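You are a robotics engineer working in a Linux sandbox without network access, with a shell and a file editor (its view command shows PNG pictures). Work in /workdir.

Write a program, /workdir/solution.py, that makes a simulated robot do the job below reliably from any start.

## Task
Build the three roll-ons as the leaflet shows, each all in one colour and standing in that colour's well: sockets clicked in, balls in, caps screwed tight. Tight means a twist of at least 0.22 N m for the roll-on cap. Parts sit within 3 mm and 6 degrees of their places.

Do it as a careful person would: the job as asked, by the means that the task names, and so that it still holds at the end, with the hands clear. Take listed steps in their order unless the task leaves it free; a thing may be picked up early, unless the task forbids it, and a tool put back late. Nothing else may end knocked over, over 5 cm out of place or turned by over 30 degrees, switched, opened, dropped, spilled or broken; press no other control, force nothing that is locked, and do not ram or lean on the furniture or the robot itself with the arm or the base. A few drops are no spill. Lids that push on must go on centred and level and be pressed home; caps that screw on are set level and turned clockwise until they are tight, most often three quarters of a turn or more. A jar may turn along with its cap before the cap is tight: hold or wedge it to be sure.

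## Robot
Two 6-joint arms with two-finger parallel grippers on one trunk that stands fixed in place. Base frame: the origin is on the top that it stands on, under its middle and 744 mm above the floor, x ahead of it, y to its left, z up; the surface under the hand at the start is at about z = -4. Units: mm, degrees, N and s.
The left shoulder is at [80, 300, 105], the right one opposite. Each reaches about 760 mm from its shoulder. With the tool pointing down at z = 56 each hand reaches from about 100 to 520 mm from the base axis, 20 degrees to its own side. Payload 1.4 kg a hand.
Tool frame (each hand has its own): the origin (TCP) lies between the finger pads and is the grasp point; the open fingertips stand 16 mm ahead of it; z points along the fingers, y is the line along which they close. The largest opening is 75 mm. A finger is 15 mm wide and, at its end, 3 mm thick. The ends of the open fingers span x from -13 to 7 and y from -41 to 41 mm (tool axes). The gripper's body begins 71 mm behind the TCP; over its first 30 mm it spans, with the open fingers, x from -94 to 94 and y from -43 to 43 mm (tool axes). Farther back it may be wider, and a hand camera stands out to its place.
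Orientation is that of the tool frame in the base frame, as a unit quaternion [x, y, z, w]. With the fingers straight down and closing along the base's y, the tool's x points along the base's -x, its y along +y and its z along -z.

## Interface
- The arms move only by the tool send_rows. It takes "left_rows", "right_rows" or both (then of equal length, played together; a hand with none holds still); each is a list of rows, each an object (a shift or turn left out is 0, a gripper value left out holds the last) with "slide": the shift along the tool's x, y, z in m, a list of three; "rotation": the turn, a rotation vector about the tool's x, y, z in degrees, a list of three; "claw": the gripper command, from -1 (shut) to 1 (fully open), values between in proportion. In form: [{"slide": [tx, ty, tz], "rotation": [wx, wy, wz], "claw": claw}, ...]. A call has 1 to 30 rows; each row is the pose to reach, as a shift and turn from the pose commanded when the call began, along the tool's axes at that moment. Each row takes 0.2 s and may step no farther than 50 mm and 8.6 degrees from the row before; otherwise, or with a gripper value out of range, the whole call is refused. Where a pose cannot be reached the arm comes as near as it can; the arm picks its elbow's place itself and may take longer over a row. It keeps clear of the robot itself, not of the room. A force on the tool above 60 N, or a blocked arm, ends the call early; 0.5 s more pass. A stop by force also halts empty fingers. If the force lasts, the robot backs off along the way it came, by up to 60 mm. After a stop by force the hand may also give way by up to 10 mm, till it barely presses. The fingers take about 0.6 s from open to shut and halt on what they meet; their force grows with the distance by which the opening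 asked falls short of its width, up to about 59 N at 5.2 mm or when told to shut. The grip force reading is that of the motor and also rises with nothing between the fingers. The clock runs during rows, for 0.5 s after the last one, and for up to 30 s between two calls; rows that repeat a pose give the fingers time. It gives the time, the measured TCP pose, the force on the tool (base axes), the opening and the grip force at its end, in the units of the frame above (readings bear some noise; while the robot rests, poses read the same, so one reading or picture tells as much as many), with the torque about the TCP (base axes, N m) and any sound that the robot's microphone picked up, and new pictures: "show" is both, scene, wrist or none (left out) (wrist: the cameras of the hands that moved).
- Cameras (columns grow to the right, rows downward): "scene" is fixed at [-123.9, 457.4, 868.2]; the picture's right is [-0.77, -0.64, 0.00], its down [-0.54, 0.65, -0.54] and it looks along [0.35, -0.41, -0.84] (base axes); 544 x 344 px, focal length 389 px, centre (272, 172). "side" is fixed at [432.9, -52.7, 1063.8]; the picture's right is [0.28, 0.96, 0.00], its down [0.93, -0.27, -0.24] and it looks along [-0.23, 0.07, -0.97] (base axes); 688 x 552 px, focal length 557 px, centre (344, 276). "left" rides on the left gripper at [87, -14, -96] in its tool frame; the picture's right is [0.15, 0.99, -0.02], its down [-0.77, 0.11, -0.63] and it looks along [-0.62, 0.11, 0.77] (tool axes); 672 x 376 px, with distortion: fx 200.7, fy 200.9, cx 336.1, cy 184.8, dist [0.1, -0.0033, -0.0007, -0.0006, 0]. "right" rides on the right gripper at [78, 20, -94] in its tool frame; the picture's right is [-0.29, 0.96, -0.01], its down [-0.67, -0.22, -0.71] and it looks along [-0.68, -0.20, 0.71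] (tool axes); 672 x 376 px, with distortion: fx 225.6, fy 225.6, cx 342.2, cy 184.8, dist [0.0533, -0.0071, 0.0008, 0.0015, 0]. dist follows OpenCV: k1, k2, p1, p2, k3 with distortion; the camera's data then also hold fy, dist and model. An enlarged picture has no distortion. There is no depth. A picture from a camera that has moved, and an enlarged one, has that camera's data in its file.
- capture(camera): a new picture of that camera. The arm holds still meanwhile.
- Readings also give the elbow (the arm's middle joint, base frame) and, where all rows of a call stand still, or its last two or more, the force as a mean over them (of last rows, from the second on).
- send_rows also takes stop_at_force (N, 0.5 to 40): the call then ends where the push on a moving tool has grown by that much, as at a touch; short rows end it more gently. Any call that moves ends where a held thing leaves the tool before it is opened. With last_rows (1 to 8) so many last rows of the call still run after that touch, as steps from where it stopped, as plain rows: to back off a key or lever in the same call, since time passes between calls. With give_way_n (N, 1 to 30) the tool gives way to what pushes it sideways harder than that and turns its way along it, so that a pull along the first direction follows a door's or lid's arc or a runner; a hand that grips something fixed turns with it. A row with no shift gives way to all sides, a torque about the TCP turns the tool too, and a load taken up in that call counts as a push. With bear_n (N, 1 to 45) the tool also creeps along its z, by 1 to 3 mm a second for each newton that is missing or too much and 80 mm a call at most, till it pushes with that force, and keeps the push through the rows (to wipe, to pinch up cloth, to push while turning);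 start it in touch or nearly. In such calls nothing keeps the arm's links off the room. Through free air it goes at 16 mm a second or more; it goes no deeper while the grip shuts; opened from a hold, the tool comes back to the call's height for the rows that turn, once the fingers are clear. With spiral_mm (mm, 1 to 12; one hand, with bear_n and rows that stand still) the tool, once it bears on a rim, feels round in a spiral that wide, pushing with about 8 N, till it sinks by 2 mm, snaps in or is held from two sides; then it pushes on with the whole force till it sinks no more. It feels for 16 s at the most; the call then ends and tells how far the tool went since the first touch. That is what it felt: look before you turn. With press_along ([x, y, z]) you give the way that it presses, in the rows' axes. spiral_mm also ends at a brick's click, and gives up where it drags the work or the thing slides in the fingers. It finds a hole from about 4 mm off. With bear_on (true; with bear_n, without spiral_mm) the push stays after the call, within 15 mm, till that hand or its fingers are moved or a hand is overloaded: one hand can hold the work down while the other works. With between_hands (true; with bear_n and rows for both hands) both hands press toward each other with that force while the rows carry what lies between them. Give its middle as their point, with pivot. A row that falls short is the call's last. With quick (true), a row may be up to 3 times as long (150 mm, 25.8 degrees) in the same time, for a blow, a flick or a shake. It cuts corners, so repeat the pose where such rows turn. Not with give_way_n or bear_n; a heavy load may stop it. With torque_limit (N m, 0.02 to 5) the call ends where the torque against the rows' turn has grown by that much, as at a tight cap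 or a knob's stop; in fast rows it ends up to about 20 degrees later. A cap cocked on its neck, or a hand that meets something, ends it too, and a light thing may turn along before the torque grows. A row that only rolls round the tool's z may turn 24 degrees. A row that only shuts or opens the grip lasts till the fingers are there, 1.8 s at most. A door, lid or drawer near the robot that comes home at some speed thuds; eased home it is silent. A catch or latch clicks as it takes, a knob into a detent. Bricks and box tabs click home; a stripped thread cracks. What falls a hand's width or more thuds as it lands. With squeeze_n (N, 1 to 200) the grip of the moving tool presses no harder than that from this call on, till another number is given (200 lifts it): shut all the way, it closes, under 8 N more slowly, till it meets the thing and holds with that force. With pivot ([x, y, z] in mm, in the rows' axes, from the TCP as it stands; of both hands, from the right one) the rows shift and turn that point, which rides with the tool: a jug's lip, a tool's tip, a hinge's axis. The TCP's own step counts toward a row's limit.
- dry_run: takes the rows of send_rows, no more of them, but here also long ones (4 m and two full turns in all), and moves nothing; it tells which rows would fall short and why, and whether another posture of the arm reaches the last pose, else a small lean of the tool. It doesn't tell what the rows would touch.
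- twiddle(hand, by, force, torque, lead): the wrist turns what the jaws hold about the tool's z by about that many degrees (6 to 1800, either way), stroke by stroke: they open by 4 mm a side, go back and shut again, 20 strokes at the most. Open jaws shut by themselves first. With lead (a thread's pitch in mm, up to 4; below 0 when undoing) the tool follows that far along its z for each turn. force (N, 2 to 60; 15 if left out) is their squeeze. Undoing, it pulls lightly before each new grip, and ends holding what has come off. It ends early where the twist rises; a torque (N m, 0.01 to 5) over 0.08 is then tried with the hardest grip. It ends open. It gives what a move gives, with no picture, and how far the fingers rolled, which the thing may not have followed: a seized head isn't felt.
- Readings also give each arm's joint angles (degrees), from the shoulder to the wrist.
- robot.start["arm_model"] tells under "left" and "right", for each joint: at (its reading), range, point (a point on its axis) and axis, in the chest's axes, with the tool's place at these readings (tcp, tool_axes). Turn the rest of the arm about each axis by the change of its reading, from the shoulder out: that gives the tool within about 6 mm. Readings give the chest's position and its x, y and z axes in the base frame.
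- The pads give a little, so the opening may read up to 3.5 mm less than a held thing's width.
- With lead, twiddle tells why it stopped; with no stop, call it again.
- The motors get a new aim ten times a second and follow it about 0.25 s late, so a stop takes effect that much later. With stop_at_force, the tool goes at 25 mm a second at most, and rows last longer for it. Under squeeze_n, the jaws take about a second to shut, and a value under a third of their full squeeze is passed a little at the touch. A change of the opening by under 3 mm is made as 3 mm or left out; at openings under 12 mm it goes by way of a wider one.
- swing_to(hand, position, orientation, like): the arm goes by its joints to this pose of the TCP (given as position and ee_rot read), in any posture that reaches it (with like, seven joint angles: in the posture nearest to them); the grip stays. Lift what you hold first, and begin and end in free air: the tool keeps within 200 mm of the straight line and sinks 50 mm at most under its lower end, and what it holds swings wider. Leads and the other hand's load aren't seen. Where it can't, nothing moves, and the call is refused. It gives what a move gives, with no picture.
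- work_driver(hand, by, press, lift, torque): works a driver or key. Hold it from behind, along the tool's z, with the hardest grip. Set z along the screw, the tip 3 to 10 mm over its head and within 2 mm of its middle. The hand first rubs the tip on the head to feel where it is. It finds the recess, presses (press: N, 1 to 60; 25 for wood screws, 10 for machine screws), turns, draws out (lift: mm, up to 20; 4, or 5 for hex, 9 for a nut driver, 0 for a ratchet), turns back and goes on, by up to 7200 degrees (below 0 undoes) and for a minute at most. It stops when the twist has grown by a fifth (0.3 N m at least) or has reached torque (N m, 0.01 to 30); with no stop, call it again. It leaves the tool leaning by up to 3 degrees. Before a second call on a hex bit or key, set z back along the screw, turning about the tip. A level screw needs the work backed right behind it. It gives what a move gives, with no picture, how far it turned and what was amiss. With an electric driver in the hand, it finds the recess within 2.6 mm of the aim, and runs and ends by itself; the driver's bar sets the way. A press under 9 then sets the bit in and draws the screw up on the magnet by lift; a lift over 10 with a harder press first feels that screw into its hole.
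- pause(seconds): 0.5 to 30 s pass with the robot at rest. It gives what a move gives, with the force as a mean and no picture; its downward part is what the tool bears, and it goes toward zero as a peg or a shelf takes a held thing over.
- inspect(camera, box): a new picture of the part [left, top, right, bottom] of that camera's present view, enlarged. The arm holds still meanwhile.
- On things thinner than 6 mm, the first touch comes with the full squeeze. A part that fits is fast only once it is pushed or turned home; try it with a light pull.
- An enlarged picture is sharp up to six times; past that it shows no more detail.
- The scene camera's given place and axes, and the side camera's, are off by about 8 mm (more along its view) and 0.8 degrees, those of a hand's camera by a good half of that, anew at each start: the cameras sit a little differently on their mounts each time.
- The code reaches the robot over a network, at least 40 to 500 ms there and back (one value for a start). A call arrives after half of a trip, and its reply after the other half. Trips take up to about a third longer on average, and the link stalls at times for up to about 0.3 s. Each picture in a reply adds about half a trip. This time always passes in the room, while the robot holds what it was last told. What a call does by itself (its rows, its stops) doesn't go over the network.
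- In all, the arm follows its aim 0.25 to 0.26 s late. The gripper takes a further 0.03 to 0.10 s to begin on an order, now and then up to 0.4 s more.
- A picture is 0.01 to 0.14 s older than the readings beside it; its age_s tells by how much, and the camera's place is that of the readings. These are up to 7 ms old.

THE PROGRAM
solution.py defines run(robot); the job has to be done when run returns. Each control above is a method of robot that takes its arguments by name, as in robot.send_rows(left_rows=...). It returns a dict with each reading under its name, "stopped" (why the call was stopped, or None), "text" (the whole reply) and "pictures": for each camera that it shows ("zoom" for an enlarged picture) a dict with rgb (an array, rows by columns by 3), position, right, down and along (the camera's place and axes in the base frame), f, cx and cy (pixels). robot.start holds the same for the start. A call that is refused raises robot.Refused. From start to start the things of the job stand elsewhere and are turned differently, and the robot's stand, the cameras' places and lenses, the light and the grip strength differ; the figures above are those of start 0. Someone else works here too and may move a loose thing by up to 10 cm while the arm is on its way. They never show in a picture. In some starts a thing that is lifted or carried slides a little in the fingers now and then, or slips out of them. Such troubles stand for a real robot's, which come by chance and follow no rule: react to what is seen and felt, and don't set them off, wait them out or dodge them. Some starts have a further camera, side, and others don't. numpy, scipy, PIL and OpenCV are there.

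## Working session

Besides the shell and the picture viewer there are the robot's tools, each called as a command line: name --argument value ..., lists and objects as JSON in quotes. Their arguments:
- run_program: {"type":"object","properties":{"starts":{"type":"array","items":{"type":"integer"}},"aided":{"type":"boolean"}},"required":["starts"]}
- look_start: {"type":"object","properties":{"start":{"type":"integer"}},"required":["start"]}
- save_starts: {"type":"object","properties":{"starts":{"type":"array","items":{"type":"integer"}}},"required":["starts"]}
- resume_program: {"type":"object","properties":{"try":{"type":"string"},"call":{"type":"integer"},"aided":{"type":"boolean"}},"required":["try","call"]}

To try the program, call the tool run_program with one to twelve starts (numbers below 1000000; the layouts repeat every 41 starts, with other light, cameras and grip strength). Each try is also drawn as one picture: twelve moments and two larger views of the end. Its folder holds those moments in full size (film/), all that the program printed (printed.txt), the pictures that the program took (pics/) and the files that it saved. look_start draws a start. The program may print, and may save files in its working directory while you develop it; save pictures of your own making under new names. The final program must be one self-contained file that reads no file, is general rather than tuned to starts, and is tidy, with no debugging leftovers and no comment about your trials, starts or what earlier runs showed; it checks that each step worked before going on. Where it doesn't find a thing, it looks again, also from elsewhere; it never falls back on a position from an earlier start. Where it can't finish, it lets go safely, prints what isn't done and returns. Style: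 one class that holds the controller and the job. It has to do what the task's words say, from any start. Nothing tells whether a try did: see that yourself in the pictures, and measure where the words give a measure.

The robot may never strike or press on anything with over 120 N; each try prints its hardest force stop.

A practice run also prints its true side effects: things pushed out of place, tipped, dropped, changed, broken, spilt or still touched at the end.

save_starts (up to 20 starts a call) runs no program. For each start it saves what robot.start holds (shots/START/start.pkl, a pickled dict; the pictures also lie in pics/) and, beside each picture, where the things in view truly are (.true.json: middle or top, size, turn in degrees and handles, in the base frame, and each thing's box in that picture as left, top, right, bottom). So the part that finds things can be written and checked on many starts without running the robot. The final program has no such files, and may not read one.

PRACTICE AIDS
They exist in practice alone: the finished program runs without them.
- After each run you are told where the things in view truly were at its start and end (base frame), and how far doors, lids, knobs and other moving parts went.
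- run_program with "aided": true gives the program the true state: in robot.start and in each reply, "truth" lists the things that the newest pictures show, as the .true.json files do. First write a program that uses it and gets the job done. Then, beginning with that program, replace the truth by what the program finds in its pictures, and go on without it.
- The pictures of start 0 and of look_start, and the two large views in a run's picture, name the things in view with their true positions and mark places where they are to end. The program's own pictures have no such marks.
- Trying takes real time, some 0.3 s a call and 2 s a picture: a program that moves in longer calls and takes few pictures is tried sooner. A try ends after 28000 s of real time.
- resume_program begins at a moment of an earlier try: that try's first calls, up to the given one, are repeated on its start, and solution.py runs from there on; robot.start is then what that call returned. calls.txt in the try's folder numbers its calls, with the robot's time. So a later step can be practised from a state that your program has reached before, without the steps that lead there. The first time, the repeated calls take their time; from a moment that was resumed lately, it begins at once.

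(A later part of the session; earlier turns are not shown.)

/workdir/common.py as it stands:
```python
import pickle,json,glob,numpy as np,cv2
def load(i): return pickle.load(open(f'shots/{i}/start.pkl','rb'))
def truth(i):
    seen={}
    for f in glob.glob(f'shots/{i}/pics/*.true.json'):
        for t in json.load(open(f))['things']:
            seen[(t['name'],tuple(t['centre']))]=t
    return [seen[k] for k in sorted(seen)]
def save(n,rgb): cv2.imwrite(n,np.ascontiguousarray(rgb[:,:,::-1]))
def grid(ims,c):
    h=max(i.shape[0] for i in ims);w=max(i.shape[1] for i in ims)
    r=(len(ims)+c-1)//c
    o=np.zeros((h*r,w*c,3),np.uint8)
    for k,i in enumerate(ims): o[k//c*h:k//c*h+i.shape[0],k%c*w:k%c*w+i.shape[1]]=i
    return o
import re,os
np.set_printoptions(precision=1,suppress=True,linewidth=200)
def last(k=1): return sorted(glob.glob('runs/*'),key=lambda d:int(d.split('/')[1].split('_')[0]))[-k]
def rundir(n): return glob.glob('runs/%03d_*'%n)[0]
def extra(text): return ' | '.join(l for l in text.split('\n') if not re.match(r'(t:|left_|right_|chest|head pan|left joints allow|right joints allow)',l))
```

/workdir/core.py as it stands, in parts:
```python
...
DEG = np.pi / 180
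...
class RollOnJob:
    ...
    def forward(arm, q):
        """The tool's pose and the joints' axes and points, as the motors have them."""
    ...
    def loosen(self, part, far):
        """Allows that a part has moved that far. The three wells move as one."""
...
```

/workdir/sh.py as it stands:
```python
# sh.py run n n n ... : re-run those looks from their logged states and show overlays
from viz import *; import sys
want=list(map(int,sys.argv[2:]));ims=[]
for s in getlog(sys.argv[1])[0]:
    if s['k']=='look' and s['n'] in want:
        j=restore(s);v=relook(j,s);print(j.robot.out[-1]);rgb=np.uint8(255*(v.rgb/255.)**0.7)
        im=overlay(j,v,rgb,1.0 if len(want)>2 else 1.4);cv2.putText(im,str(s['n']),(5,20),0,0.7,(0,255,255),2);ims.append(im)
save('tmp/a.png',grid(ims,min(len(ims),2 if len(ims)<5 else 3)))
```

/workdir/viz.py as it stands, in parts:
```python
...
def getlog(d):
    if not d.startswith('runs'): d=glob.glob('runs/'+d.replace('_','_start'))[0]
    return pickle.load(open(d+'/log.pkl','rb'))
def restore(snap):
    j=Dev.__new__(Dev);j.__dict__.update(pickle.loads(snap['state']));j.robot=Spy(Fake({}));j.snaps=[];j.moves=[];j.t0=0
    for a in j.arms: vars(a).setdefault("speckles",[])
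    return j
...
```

run_program --starts '[1,28,2,22,26,29]' --aided true

```text
start 1: the program ran to its end; ended at 1061 s after 605 calls; force stops 0; side effects: none; picture: runs/022_start1/film.png
truly, at the start (base frame, mm): marble holder middle [356.0, 54.0, 4.0], turned -154.0 degrees; roll-on bottle middle [392.0, 252.0, 25.0], turned -160.0 degrees; roller ball middle [307.0, -166.0, 9.0], turned 3.0 degrees; roll-on bottle middle [377.0, 374.0, 25.0], turned 115.0 degrees; roller ball middle [315.0, -249.0, 9.0], turned -144.0 degrees; roll-on bottle middle [350.0, 457.0, 25.0], turned 90.0 degrees; roller ball middle [341.0, -313.0, 9.0], turned 6.0 degrees; ball socket middle [265.0, 360.0, 6.0], turned 37.0 degrees; roll-on cap middle [433.0, -304.0, 16.0], turned -54.0 degrees; ball socket middle [225.0, 452.0, 6.0], turned -7.0 degrees; roll-on cap middle [442.0, -237.0, 16.0], turned -12.0 degrees; ball socket middle [270.0, 276.0, 6.0], turned -67.0 degrees; roll-on cap middle [422.0, -179.0, 16.0], turned 106.0 degrees; parts tray middle [376.0, -243.0, -2.0], turned -85.0 degrees; parts tray middle [313.0, 361.0, -2.0], turned -89.0 degrees; roll-on set leaflet middle [597.0, 79.0, 123.0], turned -85.0 degrees
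truly, at the end (base frame, mm): marble holder middle [356.0, 53.0, 4.0], turned -154.0 degrees; roll-on bottle middle [474.0, 107.0, 11.0], turned 21.0 degrees; roller ball middle [489.0, 68.0, 11.0], turned 8.0 degrees; roll-on bottle middle [356.0, 53.0, 29.0], turned 108.0 degrees; roller ball middle [315.0, -249.0, 9.0], turned -144.0 degrees; roll-on bottle middle [292.0, 21.0, 29.0], turned -3.0 degrees; roller ball middle [341.0, -313.0, 9.0], turned 6.0 degrees; ball socket middle [486.0, 75.0, 11.0], turned 21.0 degrees; roll-on cap middle [433.0, -304.0, 16.0], turned -54.0 degrees; ball socket middle [356.0, 53.0, 63.0], turned -104.0 degrees; roll-on cap middle [442.0, -237.0, 16.0], turned -12.0 degrees; ball socket middle [292.0, 21.0, 63.0], turned -111.0 degrees; roll-on cap middle [422.0, -179.0, 16.0], turned 106.0 degrees; parts tray middle [313.0, 361.0, -2.0], turned -89.0 degrees; parts tray middle [376.0, -243.0, -2.0], turned -85.0 degrees; roll-on set leaflet middle [597.0, 79.0, 123.0], turned -85.0 degrees

start 28: the program ran to its end; ended at 694 s after 458 calls; force stops 0; side effects: rollons ball2 is still touched; picture: runs/022_start28/film.png
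truly, at the start (base frame, mm): marble holder middle [445.0, 60.0, 9.0], turned -55.0 degrees; roll-on bottle middle [373.0, 247.0, 32.0], turned -145.0 degrees; roller ball middle [241.0, -233.0, 15.0], turned -124.0 degrees; roll-on bottle middle [411.0, -325.0, 32.0], turned -111.0 degrees; roller ball middle [279.0, -287.0, 15.0], turned -159.0 degrees; roll-on bottle middle [375.0, 416.0, 32.0], turned -166.0 degrees; roller ball middle [303.0, -364.0, 15.0], turned -166.0 degrees; ball socket middle [222.0, 299.0, 11.0], turned -17.0 degrees; roll-on cap middle [382.0, -158.0, 21.0], turned -106.0 degrees; ball socket middle [229.0, 385.0, 11.0], turned 54.0 degrees; roll-on cap middle [359.0, 352.0, 21.0], turned -35.0 degrees; ball socket middle [211.0, 244.0, 11.0], turned -87.0 degrees; roll-on cap middle [414.0, -225.0, 21.0], turned -172.0 degrees; parts tray middle [339.0, -269.0, 2.0], turned -73.0 degrees; parts tray middle [293.0, 330.0, 2.0], turned -86.0 degrees; roll-on set leaflet middle [658.0, 75.0, 127.0], turned -88.0 degrees
truly, at the end (base frame, mm): marble holder middle [445.0, 60.0, 9.0], turned -55.0 degrees; roll-on bottle middle [402.0, 123.0, 36.0], turned -163.0 degrees; roller ball middle [445.0, 60.0, 81.0], turned -85.0 degrees; roll-on bottle middle [445.0, 60.0, 36.0], turned -63.0 degrees; roller ball middle [402.0, 124.0, 85.0], turned -108.0 degrees; roll-on bottle middle [489.0, -2.0, 36.0], turned 133.0 degrees; roller ball middle [489.0, -2.0, 82.0], turned -114.0 degrees; ball socket middle [402.0, 123.0, 73.0], turned -120.0 degrees; roll-on cap middle [382.0, -159.0, 21.0], turned -106.0 degrees; ball socket middle [445.0, 60.0, 73.0], turned -35.0 degrees; roll-on cap middle [359.0, 352.0, 21.0], turned -35.0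 degrees; ball socket middle [489.0, -2.0, 73.0], turned -145.0 degrees; roll-on cap middle [414.0, -225.0, 21.0], turned -172.0 degrees; parts tray middle [293.0, 330.0, 2.0], turned -86.0 degrees; roll-on set leaflet middle [658.0, 75.0, 127.0], turned -88.0 degrees; parts tray middle [339.0, -269.0, 2.0], turned -73.0 degrees

start 2: the program ran to its end; ended at 723 s after 429 calls; force stops 0; side effects: the hand isn't clear of rollons ball1; picture: runs/022_start2/film.png
truly, at the start (base frame, mm): marble holder middle [395.0, -84.0, 10.0], turned 94.0 degrees; roll-on bottle middle [451.0, -472.0, 34.0], turned 70.0 degrees; roller ball middle [304.0, -329.0, 16.0], turned -24.0 degrees; roll-on bottle middle [328.0, 325.0, 34.0], turned -152.0 degrees; roller ball middle [346.0, -397.0, 16.0], turned 53.0 degrees; roll-on bottle middle [410.0, 170.0, 34.0], turned -101.0 degrees; roller ball middle [361.0, -484.0, 16.0], turned -163.0 degrees; ball socket middle [251.0, 219.0, 11.0], turned 168.0 degrees; roll-on cap middle [417.0, -395.0, 23.0], turned -86.0 degrees; ball socket middle [228.0, 294.0, 11.0], turned 4.0 degrees; roll-on cap middle [382.0, 258.0, 23.0], turned -45.0 degrees; ball socket middle [302.0, 141.0, 11.0], turned -33.0 degrees; roll-on cap middle [399.0, -312.0, 23.0], turned -175.0 degrees; parts tray middle [317.0, 229.0, 1.0], turned -73.0 degrees; parts tray middle [374.0, -393.0, 1.0], turned -78.0 degrees; roll-on set leaflet middle [678.0, -108.0, 127.0], turned -88.0 degrees
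truly, at the end (base frame, mm): marble holder middle [395.0, -84.0, 10.0], turned 94.0 degrees; roll-on bottle middle [402.0, -166.0, 39.0], turned 82.0 degrees; roller ball middle [402.0, -166.0, 87.0], turned 5.0 degrees; roll-on bottle middle [395.0, -83.0, 39.0], turned 154.0 degrees; roller ball middle [395.0, -83.0, 87.0], turned 90.0 degrees; roll-on bottle middle [390.0, -2.0, 39.0], turned -137.0 degrees; roller ball middle [361.0, -484.0, 16.0], turned -163.0 degrees; ball socket middle [402.0, -166.0, 79.0], turned 164.0 degrees; roll-on cap middle [417.0, -395.0, 23.0], turned -86.0 degrees; ball socket middle [395.0, -83.0, 79.0], turned -88.0 degrees; roll-on cap middle [382.0, 258.0, 23.0], turned -45.0 degrees; ball socket middle [390.0, -2.0, 79.0], turned -52.0 degrees; roll-on cap middle [399.0, -312.0, 23.0], turned -175.0 degrees; parts tray middle [317.0, 229.0, 1.0], turned -73.0 degrees; roll-on set leaflet middle [678.0, -108.0, 127.0], turned -88.0 degrees; parts tray middle [374.0, -393.0, 1.0], turned -78.0 degrees

start 22: the program ran to its end; ended at 753 s after 506 calls; force stops 0; side effects: rollons ball0 is still touched; picture: runs/022_start22/film.png
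truly, at the start (base frame, mm): marble holder middle [430.0, 64.0, 12.0], turned 53.0 degrees; roll-on bottle middle [377.0, 430.0, 35.0], turned 21.0 degrees; roller ball middle [294.0, -205.0, 18.0], turned 101.0 degrees; roll-on bottle middle [394.0, -301.0, 35.0], turned -21.0 degrees; roller ball middle [284.0, -283.0, 18.0], turned -42.0 degrees; roll-on bottle middle [444.0, -217.0, 35.0], turned -54.0 degrees; roller ball middle [274.0, -361.0, 18.0], turned -105.0 degrees; ball socket middle [265.0, 298.0, 14.0], turned -95.0 degrees; roll-on cap middle [387.0, -394.0, 24.0], turned 122.0 degrees; ball socket middle [243.0, 359.0, 14.0], turned -93.0 degrees; roll-on cap middle [378.0, 365.0, 24.0], turned -70.0 degrees; ball socket middle [260.0, 436.0, 14.0], turned 130.0 degrees; roll-on cap middle [380.0, 292.0, 24.0], turned -144.0 degrees; parts tray middle [349.0, -291.0, 5.0], turned -97.0 degrees; parts tray middle [325.0, 367.0, 5.0], turned -92.0 degrees; roll-on set leaflet middle [661.0, 1.0, 130.0], turned -87.0 degrees
truly, at the end (base frame, mm): marble holder middle [430.0, 64.0, 12.0], turned 53.0 degrees; roll-on bottle middle [384.0, 3.0, 39.0], turned -75.0 degrees; roller ball middle [482.0, 132.0, 117.0], turned 112.0 degrees; roll-on bottle middle [431.0, 63.0, 39.0], turned 21.0 degrees; roller ball middle [384.0, 3.0, 85.0], turned -4.0 degrees; roll-on bottle middle [476.0, 123.0, 39.0], turned -23.0 degrees; roller ball middle [431.0, 63.0, 84.0], turned -45.0 degrees; ball socket middle [384.0, 3.0, 77.0], turned 148.0 degrees; roll-on cap middle [387.0, -394.0, 24.0], turned 122.0 degrees; ball socket middle [431.0, 63.0, 76.0], turned -131.0 degrees; roll-on cap middle [378.0, 365.0, 24.0], turned -70.0 degrees; ball socket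 middle [476.0, 123.0, 76.0], turned 74.0 degrees; roll-on cap middle [380.0, 292.0, 24.0], turned -144.0 degrees; parts tray middle [325.0, 367.0, 5.0], turned -92.0 degrees; roll-on set leaflet middle [661.0, 1.0, 130.0], turned -87.0 degrees

start 26: the program ran to its end; ended at 743 s after 438 calls; force stops 0; side effects: rollons cap green is still touched; picture: runs/022_start26/film.png
truly, at the start (base frame, mm): marble holder middle [376.0, 132.0, 10.0], turned 71.0 degrees; roll-on bottle middle [408.0, -114.0, 32.0], turned -130.0 degrees; roller ball middle [292.0, -120.0, 16.0], turned 52.0 degrees; roll-on bottle middle [390.0, 352.0, 32.0], turned 86.0 degrees; roller ball middle [309.0, -205.0, 16.0], turned -147.0 degrees; roll-on bottle middle [365.0, 445.0, 32.0], turned 121.0 degrees; roller ball middle [326.0, -290.0, 16.0], turned 158.0 degrees; ball socket middle [261.0, 431.0, 12.0], turned 159.0 degrees; roll-on cap middle [355.0, 520.0, 22.0], turned -128.0 degrees; ball socket middle [296.0, 351.0, 12.0], turned -71.0 degrees; roll-on cap middle [397.0, -188.0, 22.0], turned 51.0 degrees; ball socket middle [224.0, 485.0, 12.0], turned -155.0 degrees; roll-on cap middle [427.0, -268.0, 22.0], turned -92.0 degrees; parts tray middle [309.0, 444.0, 4.0], turned -71.0 degrees; parts tray middle [364.0, -194.0, 4.0], turned -79.0 degrees
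truly, at the end (base frame, mm): marble holder middle [376.0, 132.0, 10.0], turned 71.0 degrees; roll-on bottle middle [354.0, 65.0, 36.0], turned -101.0 degrees; roller ball middle [399.0, 199.0, 78.0], turned 96.0 degrees; roll-on bottle middle [376.0, 133.0, 36.0], turned 113.0 degrees; roller ball middle [354.0, 65.0, 78.0], turned -117.0 degrees; roll-on bottle middle [399.0, 200.0, 36.0], turned 95.0 degrees; roller ball middle [376.0, 133.0, 79.0], turned -156.0 degrees; ball socket middle [354.0, 65.0, 70.0], turned 88.0 degrees; roll-on cap middle [355.0, 520.0, 22.0], turned -128.0 degrees; ball socket middle [376.0, 133.0, 70.0], turned -107.0 degrees; roll-on cap middle [375.0, 134.0, 101.0], turned 117.0 degrees; ball socket middle [399.0, 200.0, 70.0], turned 140.0 degrees; roll-on cap middle [427.0, -268.0, 22.0], turned -92.0 degrees; parts tray middle [309.0, 444.0, 4.0], turned -71.0 degrees; roll-on set leaflet middle [610.0, 156.0, 130.0], turned -88.0 degrees; parts tray middle [364.0, -194.0, 4.0], turned -79.0 degrees

start 29: the program ran to its end; ended at 604 s after 412 calls; force stops 0; side effects: rollons cap green is still touched; picture: runs/022_start29/film.png
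truly, at the start (base frame, mm): marble holder middle [314.0, 248.0, 12.0], turned -173.0 degrees; roll-on bottle middle [309.0, 426.0, 36.0], turned 46.0 degrees; roller ball middle [277.0, -45.0, 18.0], turned 146.0 degrees; roll-on bottle middle [295.0, 553.0, 36.0], turned 92.0 degrees; roller ball middle [303.0, -128.0, 18.0], turned -32.0 degrees; roll-on bottle middle [393.0, -85.0, 36.0], turned -12.0 degrees; roller ball middle [321.0, -236.0, 18.0], turned 148.0 degrees; ball socket middle [148.0, 613.0, 14.0], turned -179.0 degrees; roll-on cap middle [395.0, -22.0, 25.0], turned 15.0 degrees; ball socket middle [172.0, 499.0, 14.0], turned -8.0 degrees; roll-on cap middle [423.0, -185.0, 25.0], turned 92.0 degrees; ball socket middle [180.0, 405.0, 14.0], turned -10.0 degrees; roll-on cap middle [265.0, 626.0, 25.0], turned -95.0 degrees; parts tray middle [359.0, -110.0, 5.0], turned -72.0 degrees; roll-on set leaflet middle [614.0, 168.0, 130.0], turned -84.0 degrees; parts tray middle [227.0, 525.0, 5.0], turned -82.0 degrees
truly, at the end (base frame, mm): marble holder middle [314.0, 248.0, 12.0], turned -173.0 degrees; roll-on bottle middle [392.0, 259.0, 40.0], turned 13.0 degrees; roller ball middle [310.0, 248.0, 87.0], turned -98.0 degrees; roll-on bottle middle [312.0, 248.0, 41.0], turned 73.0 degrees; roller ball middle [392.0, 259.0, 86.0], turned 23.0 degrees; roll-on bottle middle [236.0, 239.0, 40.0], turned 62.0 degrees; roller ball middle [236.0, 239.0, 87.0], turned -165.0 degrees; ball socket middle [392.0, 259.0, 78.0], turned 99.0 degrees; roll-on cap middle [395.0, -22.0, 25.0], turned 15.0 degrees; ball socket middle [310.0, 248.0, 79.0], turned -10.0 degrees; roll-on cap middle [310.0, 248.0, 90.0], turned 140.0 degrees; ball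 socket middle [236.0, 239.0, 78.0], turned -87.0 degrees; roll-on cap middle [265.0, 626.0, 25.0], turned -95.0 degrees; parts tray middle [359.0, -110.0, 5.0], turned -72.0 degrees; parts tray middle [227.0, 525.0, 5.0], turned -82.0 degrees; roll-on set leaflet middle [614.0, 168.0, 130.0], turned -84.0 degrees
```

```bash
cd /workdir && cat > o.sh <<'E'
#!/bin/bash
# o.sh runglob : short digest
for d in runs/$1*; do echo "== $d"; grep -E "ERR|TEXT|Error|DONE|MARK end|loosen.*held [2-9]|loosen.* [0-9][0-9]\." $d/out.txt | grep -vE "heard: snap$|stops so far: .$" | sed -E 's/look ([lr]) f[0-9]+ [^U]*/look \1 /; s/ \| \[.*//; s/out of reach, approached as far as the arm can//' | cut -c1-${2:-150} | head -${3:-30}; done
E
cat > l.sh <<'E'
#!/bin/bash
# l.sh run_start first last
grep -v "stops so far: .$" runs/${1/_/_start}/out.txt | awk -F'[# ]' -v a=$2 -v b=$3 '$2>=a && $2<=b' | sed -E 's/ \| \[.*//' | cut -c1-${4:-140}
E
chmod +x l.sh; ./o.sh 022
```

```text
== runs/022_start1
#14 24.2  loosen bso 13.2
#79 131.0 ERR survey not found: green bottle
#109 170.8  loosen gbo 16.3
#111 172.9  loosen gbo 15.1
#117 179.2  loosen gbo held 4.6
#263 380.4 ERR advance the pink well is not to be seen
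#311 476.3 ERR advance not found: pink well
#360 571.4 ERR advance not found: pink well
#409 670.7 ERR advance not found: pink well
#458 767.8 ERR advance not found: pink well
#507 866.3 ERR advance not found: pink well
#556 962.8 ERR advance not found: pink well
#605 1061.2  loosen wba 14.0
#605 1061.2 ERR advance not found: pink well
 s.run();s.report();s.say('DONE' if all(p.home for p in s.parts[3:]) else 'NOT DONE')
 if s.robot.errs>8 or time.time()-s.t0>2400: raise SystemError('too many errors')
SystemError: too many errors
#605 1061.2 MARK end real 1009 cpu 164
== runs/022_start2
#255 461.9  loosen wba held 2.0
#257 466.8  loosen wba held 14.6
#262 473.1  loosen wba held 6.4
#266 477.8  loosen wba held 10.8
#288 512.9 TEXT stopped in row 3 (right hand): the held thing left the tool; the commanded pose is now the measured one
#289 514.0 ERR advance stopped in row 3 (right hand): the held thing left the tool; the commanded pose is now the measured one
#303 534.0 TEXT stopped in row 3 (right hand): the held thing left the tool; the commanded pose is now the measured one
#304 535.1 ERR advance stopped in row 3 (right hand): the held thing left the tool; the commanded pose is now the measured one
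#318 555.4 TEXT stopped in row 3 (right hand): the held thing left the tool; the commanded pose is now the measured one
#319 556.5 ERR advance stopped in row 3 (right hand): the held thing left the tool; the commanded pose is now the measured one
#334 577.7 TEXT stopped in row 3 (right hand): the held thing left the tool; the commanded pose is now the measured one
#335 578.8 ERR advance stopped in row 3 (right hand): the held thing left the tool; the commanded pose is now the measured one
#349 598.9 TEXT stopped in row 3 (right hand): the held thing left the tool; the commanded pose is now the measured one
#350 599.9 ERR advance stopped in row 3 (right hand): the held thing left the tool; the commanded pose is now the measured one
#362 616.0 TEXT stopped in row 3 (right hand): the held thing left the tool; the commanded pose is now the measured one
#363 617.1 ERR advance stopped in row 3 (right hand): the held thing left the tool; the commanded pose is now the measured one
#375 638.9  loosen wba held 2.3
#398 680.6 TEXT stopped in row 3 (right hand): the held thing left the tool; the commanded pose is now the measured one
#399 681.7 ERR advance stopped in row 3 (right hand): the held thing left the tool; the commanded pose is now the measured one
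#413 701.8 TEXT stopped in row 2 (right hand): the held thing left the tool; the commanded pose is now the measured one
#414 702.9 ERR advance stopped in row 2 (right hand): the held thing left the tool; the commanded pose is now the measured one
#428 721.7 TEXT stopped in row 3 (right hand): the held thing left the tool; the commanded pose is now the measured one
#429 722.7 ERR advance stopped in row 3 (right hand): the held thing left the tool; the commanded pose is now the measured one
 s.run();s.report();s.say('DONE' if all(p.home for p in s.parts[3:]) else 'NOT DONE')
 if s.robot.errs>8 or time.time()-s.t0>2400: raise SystemError('too many errors')
SystemError: too many errors
#429 722.7 MARK end real 746 cpu 66
== runs/022_start22
#36 69.8  loosen gso 12.8
#144 232.9 ERR advance the green socket is not to be seen
#162 269.4  loosen gso 28.1
#172 287.4  loosen gso held 2.5
#259 417.0 TEXT stopped in row 3 (left hand): the held thing left the tool; the commanded pose is now the measured one
#260 417.8 ERR advance stopped in row 3 (left hand): the held thing left the tool; the commanded pose is now the measured one
#316 506.6 TEXT stopped in row 3 (left hand): the held thing left the tool; the commanded pose is now the measured one
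#317 507.4 ERR advance stopped in row 3 (left hand): the held thing left the tool; the commanded pose is now the measured one
#350 546.2 TEXT stopped in row 3 (left hand): the held thing left the tool; the commanded pose is now the measured one
#351 547.1 ERR advance stopped in row 3 (left hand): the held thing left the tool; the commanded pose is now the measured one
#369 568.9 TEXT stopped in row 3 (left hand): the held thing left the tool; the commanded pose is now the measured one
#370 569.8 ERR advance stopped in row 3 (left hand): the held thing left the tool; the commanded pose is now the measured one
#389 592.5 TEXT stopped in row 3 (left hand): the held thing left the tool; the commanded pose is now the measured one
#390 593.4 ERR advance stopped in row 3 (left hand): the held thing left the tool; the commanded pose is now the measured one
#407 614.7 TEXT stopped in row 3 (left hand): the held thing left the tool; the commanded pose is now the measured one
#408 615.5 ERR advance stopped in row 3 (left hand): the held thing left the tool; the commanded pose is now the measured one
#441 663.3  loosen wba held 2.1
#443 669.0  loosen wba held 3.3
#448 675.9  loosen wba held 4.7
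#463 695.0  loosen wba held 10.5
#468 700.7  loosen wba held 9.7
#473 709.4 ERR advance it does not go on
#506 752.7 ERR advance it does not go on
 s.run();s.report();s.say('DONE' if all(p.home for p in s.parts[3:]) else 'NOT DONE')
 if s.robot.errs>8 or time.time()-s.t0>2400: raise SystemError('too many errors')
SystemError: too many errors
#506 752.7 MARK end real 818 cpu 67
== runs/022_start26
#44 96.6  loosen pbo held 3.0
#144 263.5  loosen gso held 3.6
#217 393.7 TEXT stopped in row 3 (left hand): the held thing left the tool; the commanded pose is now the measured one
#218 394.8 ERR advance stopped in row 3 (left hand): the held thing left the tool; the commanded pose is now the measured one
#237 421.1 TEXT stopped in row 2 (left hand): the held thing left the tool; the commanded pose is now the measured one
#238 422.2 ERR advance stopped in row 2 (left hand): the held thing left the tool; the commanded pose is now the measured one
#253 444.1 TEXT stopped in row 3 (left hand): the held thing left the tool; the commanded pose is now the measured one
#254 445.1 ERR advance stopped in row 3 (left hand): the held thing left the tool; the commanded pose is now the measured one
#268 463.5 TEXT stopped in row 3 (left hand): the held thing left the tool; the commanded pose is now the measured one
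#269 464.6 ERR advance stopped in row 3 (left hand): the held thing left the tool; the commanded pose is now the measured one
#287 489.8 TEXT stopped in row 3 (left hand): the held thing left the tool; the commanded pose is now the measured one
#288 490.9 ERR advance stopped in row 3 (left hand): the held thing left the tool; the commanded pose is now the measured one
#304 513.3 TEXT stopped in row 3 (left hand): the held thing left the tool; the commanded pose is now the measured one
#305 514.4 ERR advance stopped in row 3 (left hand): the held thing left the tool; the commanded pose is now the measured one
#363 628.4 TEXT stopped in row 2 (left hand): the held thing left the tool; the commanded pose is now the measured one
#364 629.5 ERR advance stopped in row 2 (left hand): the held thing left the tool; the commanded pose is now the measured one
#394 671.0 TEXT stopped in row 3 (left hand): the held thing left the tool; the commanded pose is now the measured one
#395 672.0 ERR advance stopped in row 3 (left hand): the held thing left the tool; the commanded pose is now the measured one
#438 742.9 ERR advance it does not go on
 s.run();s.report();s.say('DONE' if all(p.home for p in s.parts[3:]) else 'NOT DONE')
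 if s.robot.errs>8 or time.time()-s.t0>2400: raise SystemError('too many errors')
SystemError: too many errors
#438 742.9 MARK end real 887 cpu 63
== runs/022_start28
#81 142.3 ERR advance something has been moved
#241 375.5 TEXT stopped in row 3 (left hand): the held thing left the tool; the commanded pose is now the measured one
#242 376.4 ERR advance stopped in row 3 (left hand): the held thing left the tool; the commanded pose is now the measured one
#261 398.9 TEXT stopped in row 3 (left hand): the held thing left the tool; the commanded pose is now the measured one
#262 399.7 ERR advance stopped in row 3 (left hand): the held thing left the tool; the commanded pose is now the measured one
#277 418.8 TEXT stopped in row 3 (left hand): the held thing left the tool; the commanded pose is now the measured one
#278 419.6 ERR advance stopped in row 3 (left hand): the held thing left the tool; the commanded pose is now the measured one
#305 456.9  loosen wba held 2.6
#310 467.0 ERR advance its place is out of reach in this grip
#346 522.8 TEXT stopped in row 3 (left hand): the held thing left the tool; the commanded pose is now the measured one
#347 523.6 ERR advance stopped in row 3 (left hand): the held thing left the tool; the commanded pose is now the measured one
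#366 555.0 TEXT stopped in row 3 (left hand): the held thing left the tool; the commanded pose is now the measured one
#367 555.9 ERR advance stopped in row 3 (left hand): the held thing left the tool; the commanded pose is now the measured one
#402 605.7 TEXT stopped in row 3 (left hand): the held thing left the tool; the commanded pose is now the measured one
#403 606.5 ERR advance stopped in row 3 (left hand): the held thing left the tool; the commanded pose is now the measured one
#432 654.1  loosen wba held 2.1
#457 693.2 TEXT stopped in row 6 (right hand): the held thing left the tool; the commanded pose is now the measured one
#458 694.1 ERR advance stopped in row 6 (right hand): the held thing left the tool; the commanded pose is now the measured one
 s.run();s.report();s.say('DONE' if all(p.home for p in s.parts[3:]) else 'NOT DONE')
 if s.robot.errs>8 or time.time()-s.t0>2400: raise SystemError('too many errors')
SystemError: too many errors
#458 694.1 MARK end real 851 cpu 62
== runs/022_start29
#18 33.0  loosen wba 37.2
#21 40.6  loosen wba 40.4
#23 43.3  loosen pca 20.1
#27 51.3  loosen wba 18.8
#29 56.2  loosen bbo 11.6
#36 69.7  loosen gso 16.0
#75 121.6  loosen gbo held 2.8
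#199 298.2  loosen wba held 2.7
#222 331.9 TEXT stopped in row 3 (left hand): the held thing left the tool; the commanded pose is now the measured one
#223 332.7 ERR advance stopped in row 3 (left hand): the held thing left the tool; the commanded pose is now the measured one
#239 351.1 TEXT stopped in row 3 (left hand): the held thing left the tool; the commanded pose is now the measured one
#240 351.9 ERR advance stopped in row 3 (left hand): the held thing left the tool; the commanded pose is now the measured one
#255 369.2 TEXT stopped in row 3 (left hand): the held thing left the tool; the commanded pose is now the measured one
#256 370.1 ERR advance stopped in row 3 (left hand): the held thing left the tool; the commanded pose is now the measured one
#271 387.4 TEXT stopped in row 3 (left hand): the held thing left the tool; the commanded pose is now the measured one
#272 388.2 ERR advance stopped in row 3 (left hand): the held thing left the tool; the commanded pose is now the measured one
#287 405.6 TEXT stopped in row 3 (left hand): the held thing left the tool; the commanded pose is now the measured one
#288 406.4 ERR advance stopped in row 3 (left hand): the held thing left the tool; the commanded pose is now the measured one
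#302 423.1 TEXT stopped in row 3 (left hand): the held thing left the tool; the commanded pose is now the measured one
#303 423.9 ERR advance stopped in row 3 (left hand): the held thing left the tool; the commanded pose is now the measured one
#315 444.2  loosen wba held 4.2
#348 497.8  loosen wba held 2.5
#390 567.2 TEXT left hand : row 9 (row 9: the arm would meet the robot's body; short by 1.0 mm and 4.0 degrees)
#391 568.1 ERR advance the arm fell short
#398 583.0 TEXT left hand : row 9 (row 9: the arm would meet the robot's body; short by 2.0 mm and 4.0 degrees)
#399 583.8 ERR advance the arm fell short
#402 588.3  loosen gca held 4.8
#411 603.2 TEXT left hand : row 9 (row 9: the arm would meet the robot's body; short by 1.0 mm and 4.0 degrees)
#412 604.0 ERR advance the arm fell short
 s.run();s.report();s.say('DONE' if all(p.home for p in s.parts[3:]) else 'NOT DONE')
```

```bash
cd /workdir && export OMP_NUM_THREADS=1 && ./l.sh 022_1 0 120 110| grep -n "gbo\|survey" | cut -c1-110; ./l.sh 022_1 250 263; python3 sh.py 022_1 8 36 38 40 109 111 | cut -c1-80
```

```text
16:#36 67.2 look l f205 gbo+ pso gso bso
17:#38 70.7 look l f205 pbo gbo?1 bbo
23:#50 85.2 look l f205 pwe gwe pbo gbo+ bbo
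24:#52 87.8 look l f205 pbo gbo?5 bbo
38:#79 131.0 ERR survey not found: green bottle
44:#83 138.9 look l f205 pwe gwe pbo gbo+ bbo
59:#103 161.6 MARK gbo real 149 cpu 27
60:#105 165.7 look l f205 gbo?3 bbo
61:#107 167.6 look l f205 gbo(11) bbo pso gso
62:#107 167.6 plan gbo left 52.7 [0. 0.] lean 0 
63:#109 170.8  loosen gbo 16.3
64:#109 170.8 look l f205 gbo(3) bbo
65:#111 172.9  loosen gbo 15.1
66:#111 172.9 look l f697 gbo(8)
67:#115 177.8  grip gbo -1.0
68:#117 179.2  loosen gbo held 4.6
69:#117 179.2 look l f691 gbo(11) gap2.61
70:#119 184.4 look l f541 gwe gbo(2) gap0.06
71:#119 184.4  off gbo [-2.6 4.9 30.4] tilt 1.0 F [ 0.6 0.1 -0.1] w 39.7
#256 374.7  bear l [ 0.5 1.9 22.7] moved [ -2.2 0.4 -12.1] w 18.8
#259 377.3 look l f787 gwe gbo gso UNSEEN wba UNSEEN pso
#260 377.3 look l f205 pwe gwe bwe pbo gbo bbo pso gso bso
#262 380.4 look l f899 gwe gbo gso UNSEEN wba
#263 380.4 look l f205 gwe bwe gbo bbo gso bso
#263 380.4 ERR advance the pink well is not to be seen
#263 380.4 MARK pba real 430 cpu 52
#8 0 look l f205 pwe(27) gwe(27) pbo(31) bbo+ pso(18) | [ 0. -0. -0.] s0.877 1.2
#36 0 look l f205 gbo+ pso gso bso | [-0.6 -0.2 0.9] s0.866 0.4s
#38 0 look l f205 pbo gbo?1 bbo | [ 0. 0.2 -0.2] s0.864 0.4s
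#40 0 look l f205 pbo bbo pso gso | [-0.4 0.1 0.2] s0.864 0.6s
#109 0 look l f205 gbo(3) bbo | [-0.2 1. 0.9] s0.869 0.3s
#111 0 look l f697 gbo(8) | [-0. 0. 6.5] s0.867 0.2s
```

View /workdir/tmp/a.png

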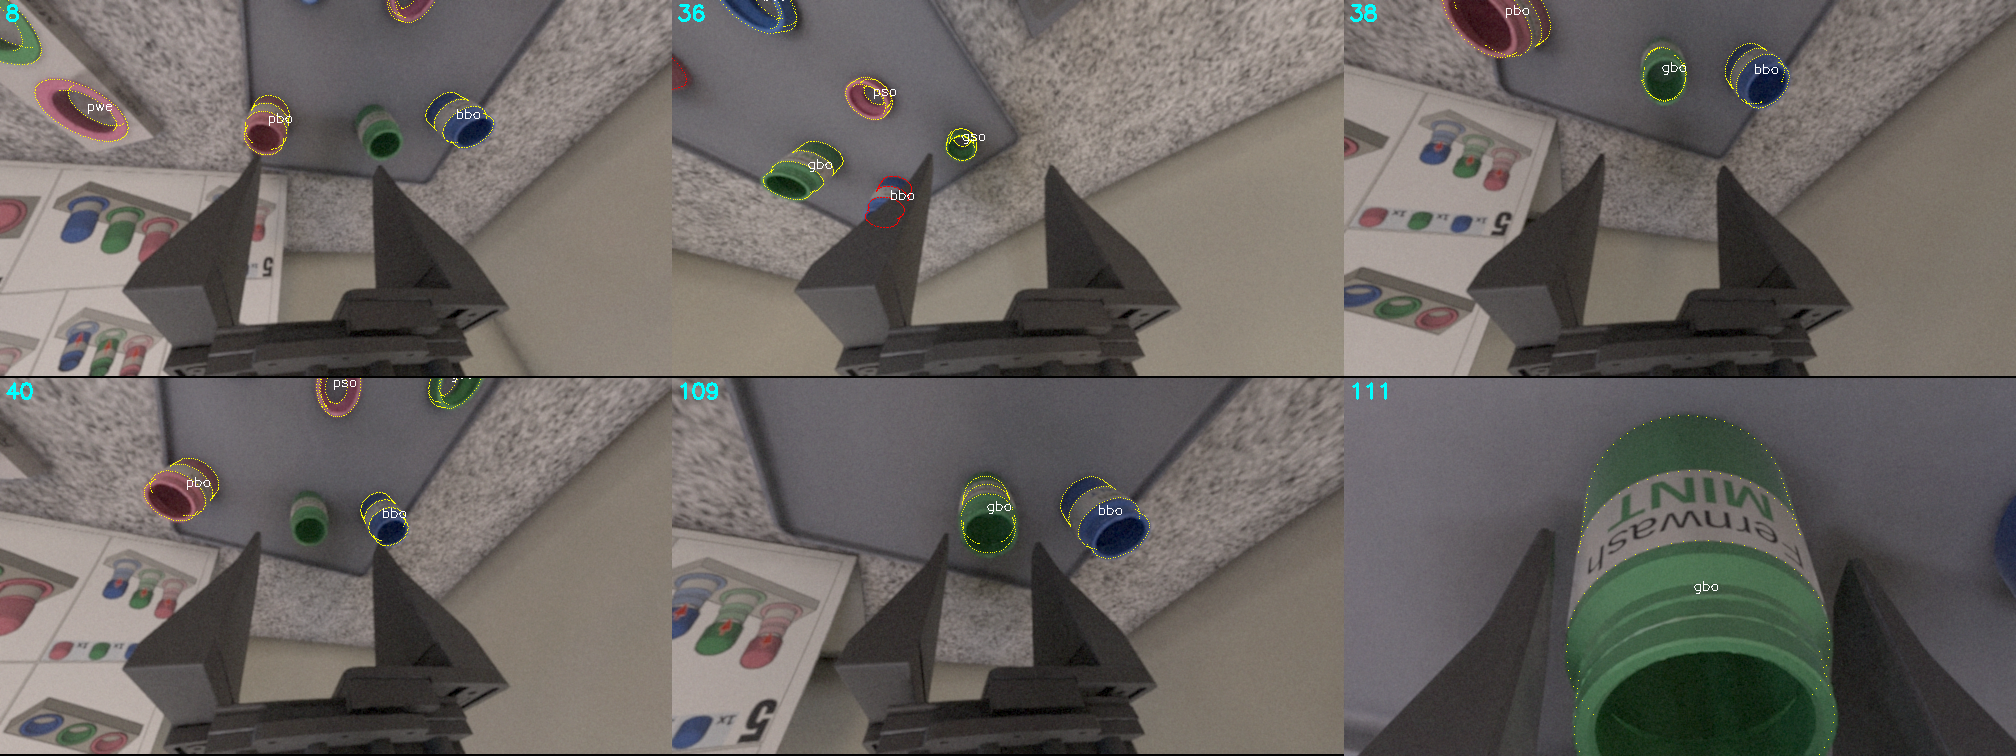

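```bash
cd /workdir && export OMP_NUM_THREADS=1 && ./l.sh 022_2 250 275; ./l.sh 022_22 138 144;./l.sh 022_22 158 164;  ./l.sh 022_28 77 86; python3 sh.py 022_2 255 257 262 266 | cut -c1-80; cp tmp/a.png tmp/b.png;  python3 sh.py 022_22 140 141 144 162 | cut -c1-80
```

```text
#252 457.3 look r f684 wba
#253 460.2  grip wba -0.9
#255 461.9  loosen wba held 2.0
#255 461.9 look r f684 wba wba gap1.64
#257 466.8  loosen wba held 14.6
#257 466.8 look r f469 pwe gwe pbo gbo pso gso wba(14) bca gap3.73
#257 466.8  off wba [-8.2 -0.1 49.7] tilt 0.0 F [-4.8 -1.9 -2.5] w 33.6
#262 473.1  loosen wba held 6.4
#262 473.1 look r f434 pwe gwe pbo gbo pso gso wba(7) bca gap3.30
#262 473.1  off wba [-1.8 0.2 15.8] tilt 0.0 F [3. 1.1 1.3] w 33.6
#266 477.8  loosen wba held 10.8
#266 477.8 look r f454 pwe gwe pbo gbo pso gso wba(11) bca gap2.72
#266 477.8  off wba [ 7.5 0.2 16.6] tilt 0.0 F [-1.2 0. -1.8] w 33.6
#269 481.5 look r f485 pwe gwe pbo gbo pso gso wba bca gap0.13
#269 481.5  off wba [-0.7 -1.8 26.3] tilt 0.0 F [3.2 1.3 0.7] w 33.6
#271 483.8 look r f485 pwe gwe pbo gbo pso gso wba bca gap0.08
#271 483.8  off wba [-1. -0. 26.1] tilt 0.0 F [-2.5 -0.5 -0.4] w 33.6
#272 486.5  off wba [-1.7 0.7 11.2] tilt 0.0 F [ 0.2 -0.3 -0.1] w 33.6
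#140 230.6 look l f200 bso bca
#141 230.6 look l f1084 UNSEEN gso
#143 232.9 look l f1211 UNSEEN gso
#144 232.9 look l f200 bso bca
#144 232.9 ERR advance the green socket is not to be seen
#144 232.9 MARK gso real 252 cpu 28
#158 259.4 look l f200 pwe gwe bwe pbo gbo bbo pso gca bca
#160 264.2 look l f200 gwe bwe gbo bbo gso+ bca
#162 269.4  loosen gso 28.1
#162 269.4 look l f200 gwe bwe gbo bbo gso(9) bso gca bca
#162 269.4 plan gso left 48.4 [8. 0.] lean 8 
#164 274.4 look l f200 gso(4) bso gca bca
#77 132.3 look r f686 pwe gwe bwe pbo gbo
#77 132.3  off gbo [-0.6 -0.2 0. ] tilt 0.2
#77 132.3  off gbo [-0.3 -0. -0.4] tilt 0.2
#77 132.3 MARK bbo real 120 cpu 18
#77 132.3 plan bbo left 49.8 [24. 30.] lean 24 
#81 142.3 look l f237 bbo?58
#81 142.3 ERR advance something has been moved
#81 142.3 MARK bbo real 127 cpu 19
#83 145.9 look l f237 bbo gca
#83 145.9 plan bbo left 48.3 [32. 0.] lean 32 
#85 149.5 look l f237 bbo gca
#255 0 look r f684 wba wba gap1.64 | [ 0.2 -0.1 0.2] s1.015 0.2s
#257 0 look r f469 pwe gwe pbo gbo pso gso wba(14) bca gap3.73 | [-0.9 -0.1 0.1]
#262 0 look r f434 pwe gwe pbo gbo pso gso wba(7) bca gap3.30 | [1.1 0.1 0.2] s1
#266 0 look r f454 pwe gwe pbo gbo pso gso wba(11) bca gap2.72 | [0.3 0.1 0.7] s
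#140 0 look l f200 bso bca | [-0.7 -0.1 0.4] s0.932 0.3s
#141 0 look l f1084 UNSEEN gso | [0. 0. 0.] s0.932 0.1s
#144 0 look l f200 bso bca | [-1. -0.6 0.8] s0.932 0.3s
#162 0 look l f200 gwe bwe gbo bbo gso(9) bso gca bca | [-0.2 -0.5 -1.1] s0.933 
```

View /workdir/tmp/b.png

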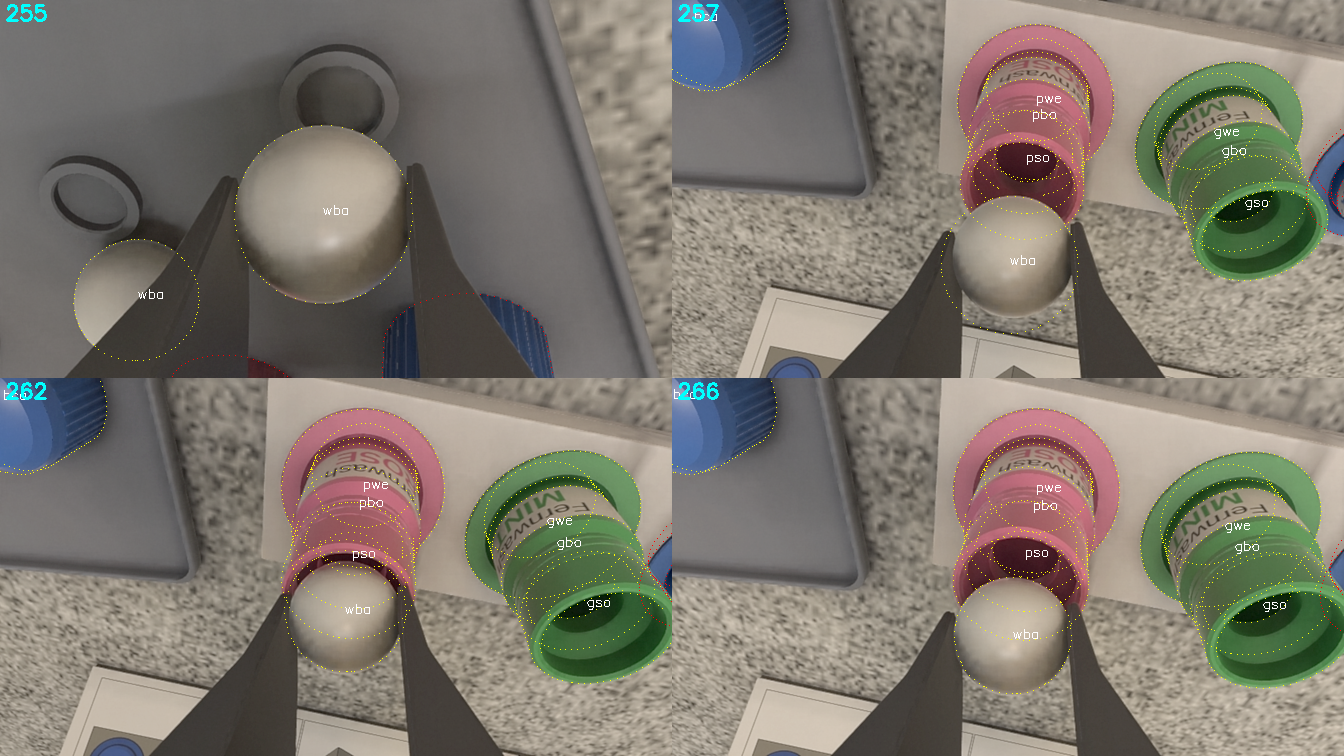

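```bash
cd /workdir && export OMP_NUM_THREADS=1 && ./l.sh 022_26 408 438; ./l.sh 022_29 372 391;./l.sh 022_28 298 310;  python3 sh.py 022_26 $(./l.sh 022_26 408 438 | grep look | tail -4 | sed 's/#//;s/ .*//') | cut -c1-80
```

```text
#411 694.4  bear l [ 0.2 -0.5 24. ] moved [-1.2 -1.5 -5.7] w 19.7
#414 697.7 look l f748 gwe bwe gbo bbo gso bso wba(2)
#414 697.7  off wba [-0. 0. 1.] tilt 0.0
#414 697.7  off wba [-0. 0. 1.] tilt 0.0
#414 697.7 MARK gca real 833 cpu 59
#414 697.7 plan gca right 46.1 [32. 0.] lean 32 
#418 711.3 look r f215 gca bca
#422 716.8 look r f614 gca bca
#423 719.5  grip gca -1.7
#425 721.1 look r f614 bca UNSEEN gca
#427 727.6 look r f370 gwe gbo gso wba UNSEEN gca
#427 727.6  off gca [-5.8 -6.3 46. ] tilt 0.7 F [ 0.2 -0.1 0.8] w 42.1
#432 733.6 look r f372 gwe gbo gso UNSEEN gca UNSEEN wba
#432 733.6  off gca [-2.4 -0.5 35.8] tilt 0.5 F [-0.6 -0.3 -1.5] w 42.1
#437 739.5 look r f374 gwe gbo gso UNSEEN gca UNSEEN wba
#437 739.5  off gca [-0.3 0.7 30.1] tilt 0.4 F [ 1.5 2.8 -0.7] w 42.1
#438 742.9  off gca [-0.5 0.4 21.4] tilt 1.9 F [2.4 2.4 4.1] w 42.1
#438 742.9 ERR advance it does not go on
#438 742.9 Traceback (most recent call last):
#438 742.9 MARK end real 887 cpu 63
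#375 544.9  grip gca -1.5
#377 546.3 look l f602 UNSEEN gca
#379 553.3 look l f329 pwe gwe pbo gbo pso gso wba UNSEEN gca UNSEEN wba
#379 553.3  off gca [-1.8 1.2 43.1] tilt 0.6 F [ 1.4 -1.5 1.5] w 46.9
#383 557.0  loosen gca held 1.6
#383 557.0 look l f329 pwe gwe bwe pbo gbo bbo pso gso bso wba wba gca UNSEEN wba gap0.66
#383 557.0  off gca [-2.1 -1.8 33.6] tilt 3.6 F [ 0. -0.7 -0.6] w 46.9
#388 561.6 look l f331 pwe gwe bwe pbo gbo bbo pso gso bso wba wba bca UNSEEN gca UNSEEN wba
#388 561.6  off gca [ 0.9 -0.3 35. ] tilt 0.3 F [-0.5 -1.5 0.2] w 46.9
#389 564.7  off gca [0.4 0.2 8.1] tilt 0.3 F [ 0. -0.5 1.9] w 46.9
#390 567.2 TEXT left hand out of reach, approached as far as the arm can: row 9 (row 9: the arm would meet the robot's body; short by 1.0 mm
#391 568.1 ERR advance the arm fell short
#299 448.6 look r f233 wba wba bca
#302 452.8 look r f689 wba
#303 455.4  grip wba -1.1
#305 456.9  loosen wba held 2.6
#305 456.9 look r f684 wba(2) gap2.14
#310 467.0 ERR advance its place is out of reach in this grip
#310 467.0 MARK gba real 570 cpu 47
#310 467.0 plan wba right 54.0 [0. 0.] lean 32 
#425 0 look r f614 bca UNSEEN gca | [-0.1 -0.4 -0.1] s0.879 0.1s
#427 0 look r f370 gwe gbo gso wba UNSEEN gca | [ 1.5 0.2 -0.6] s0.879 0.2s
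#432 0 look r f372 gwe gbo gso UNSEEN wba UNSEEN gca | [ 0.8 1.1 -0.8] s0.879 0.
#437 0 look r f374 gwe gbo gso UNSEEN wba UNSEEN gca | [ 0.9 1. -0.5] s0.880 0.3
```

View /workdir/tmp/a.png

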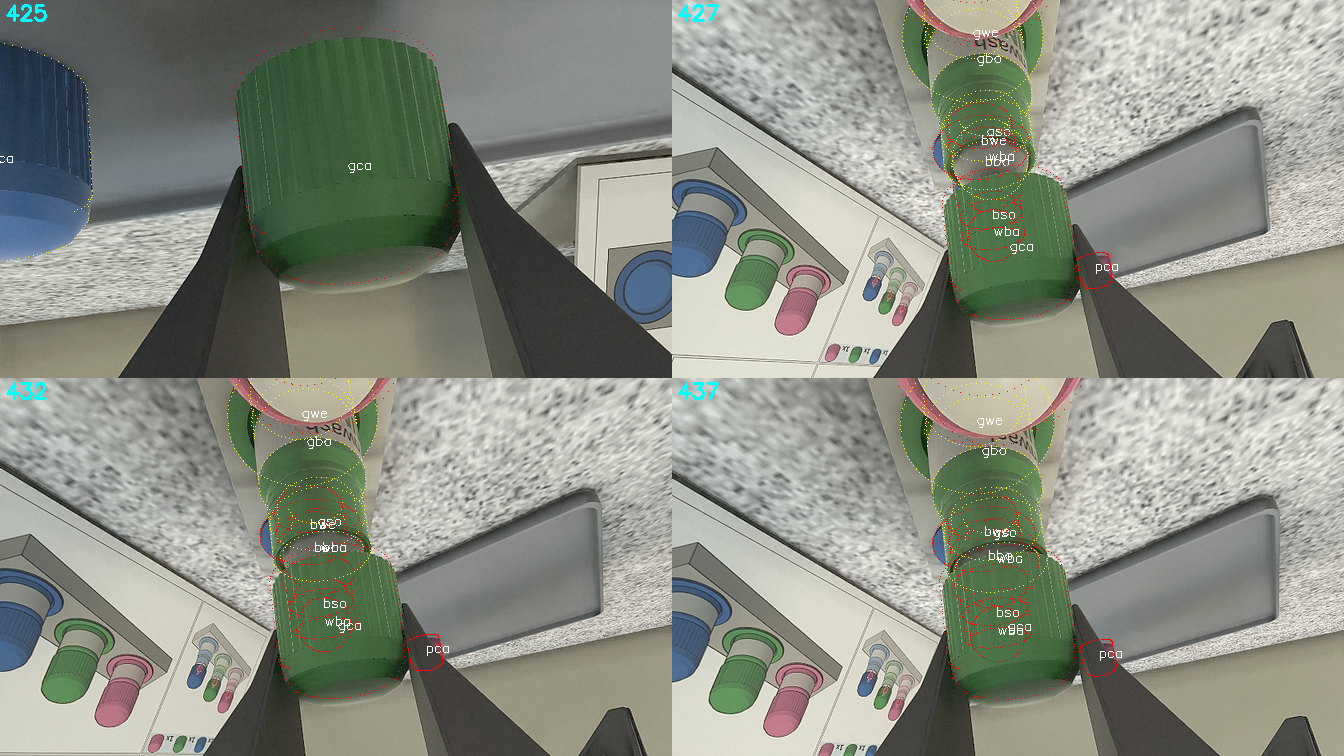

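```bash
cd /workdir && export OMP_NUM_THREADS=1 && ./l.sh 022_29 360 412 | grep -E "plan|twist"; python3 - <<'E'
from viz import *
snaps,moves=getlog('022_29')
for s in snaps:
    if s['k']=='mark' and s['n'] in(392,400,412):
        j=restore(s);a=j.arms[0];t,ax,pts=j.forward(a,a.q);c=(t@a.mount)[:3,3]
        print(s['n'],a.q/DEG,'cam',c-pts[0],'tcp',t[:3,3]-pts[0],'pts',(pts-pts[0])[1:].round().tolist())
        for k in(1,2,3):
            u=np.clip((c-pts[k])@(pts[k+1]-pts[k])/norm(pts[k+1]-pts[k])**2,0,1);print('  d',k,norm(c-pts[k]-u*(pts[k+1]-pts[k])),u)
E
python3 sh.py 022_29 377 388 | cut -c1-80; ls runs/022_start29/film
```

```text
#364 519.4 plan gca left 32.2 [40. 0.] lean 40 
392 [ 16.6 -36.3 142.8  28.5 100.3   8.3] cam [124.9 -65.1  51.3] tcp [249.7 -49.9  42. ] pts [[19.0, -6.0, 41.0], [-131.0, 39.0, 254.0], [111.0, -33.0, 242.0], [188.0, -56.0, 217.0], [186.0, -49.0, 165.0]]
  d 1 121.75923503992007 0.0
  d 2 193.53892245965912 1.0
  d 3 177.41252979068798 0.9222581925405784
400 [ 17.8 -36.8 143.4  28.  101.7   9. ] cam [124.4 -67.4  49.5] tcp [249.1 -51.4  41.8] pts [[19.0, -6.0, 41.0], [-132.0, 42.0, 252.0], [108.0, -35.0, 240.0], [185.0, -59.0, 216.0], [184.0, -51.0, 164.0]]
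  d 1 122.14774943200145 0.0
  d 2 193.89448032122843 1.0
  d 3 177.33827226420976 0.9348220533121662
412 [ 17.5 -35.2 142.   29.3 100.7   7.7] cam [124.5 -65.4  52.3] tcp [249.4 -52.3  41. ] pts [[19.0, -6.0, 41.0], [-126.0, 40.0, 257.0], [114.0, -36.0, 243.0], [190.0, -60.0, 217.0], [188.0, -52.0, 165.0]]
  d 1 121.56242497592558 0.0
  d 2 193.5226703346813 1.0
  d 3 177.49574923261235 0.9194924208682069
#377 0 look l f602 UNSEEN gca | [0. 0. 0.] s0.972 0.1s
#388 0 look l f331 pwe gwe bwe pbo gbo bbo pso gso bso wba wba bca UNSEEN wba UN
00_0s.png
01_33s.png
02_63s.png
03_92s.png
04_117s.png
05_152s.png
06_199s.png
07_251s.png
08_310s.png
09_404s.png
10_504s.png
11_604s.png
```

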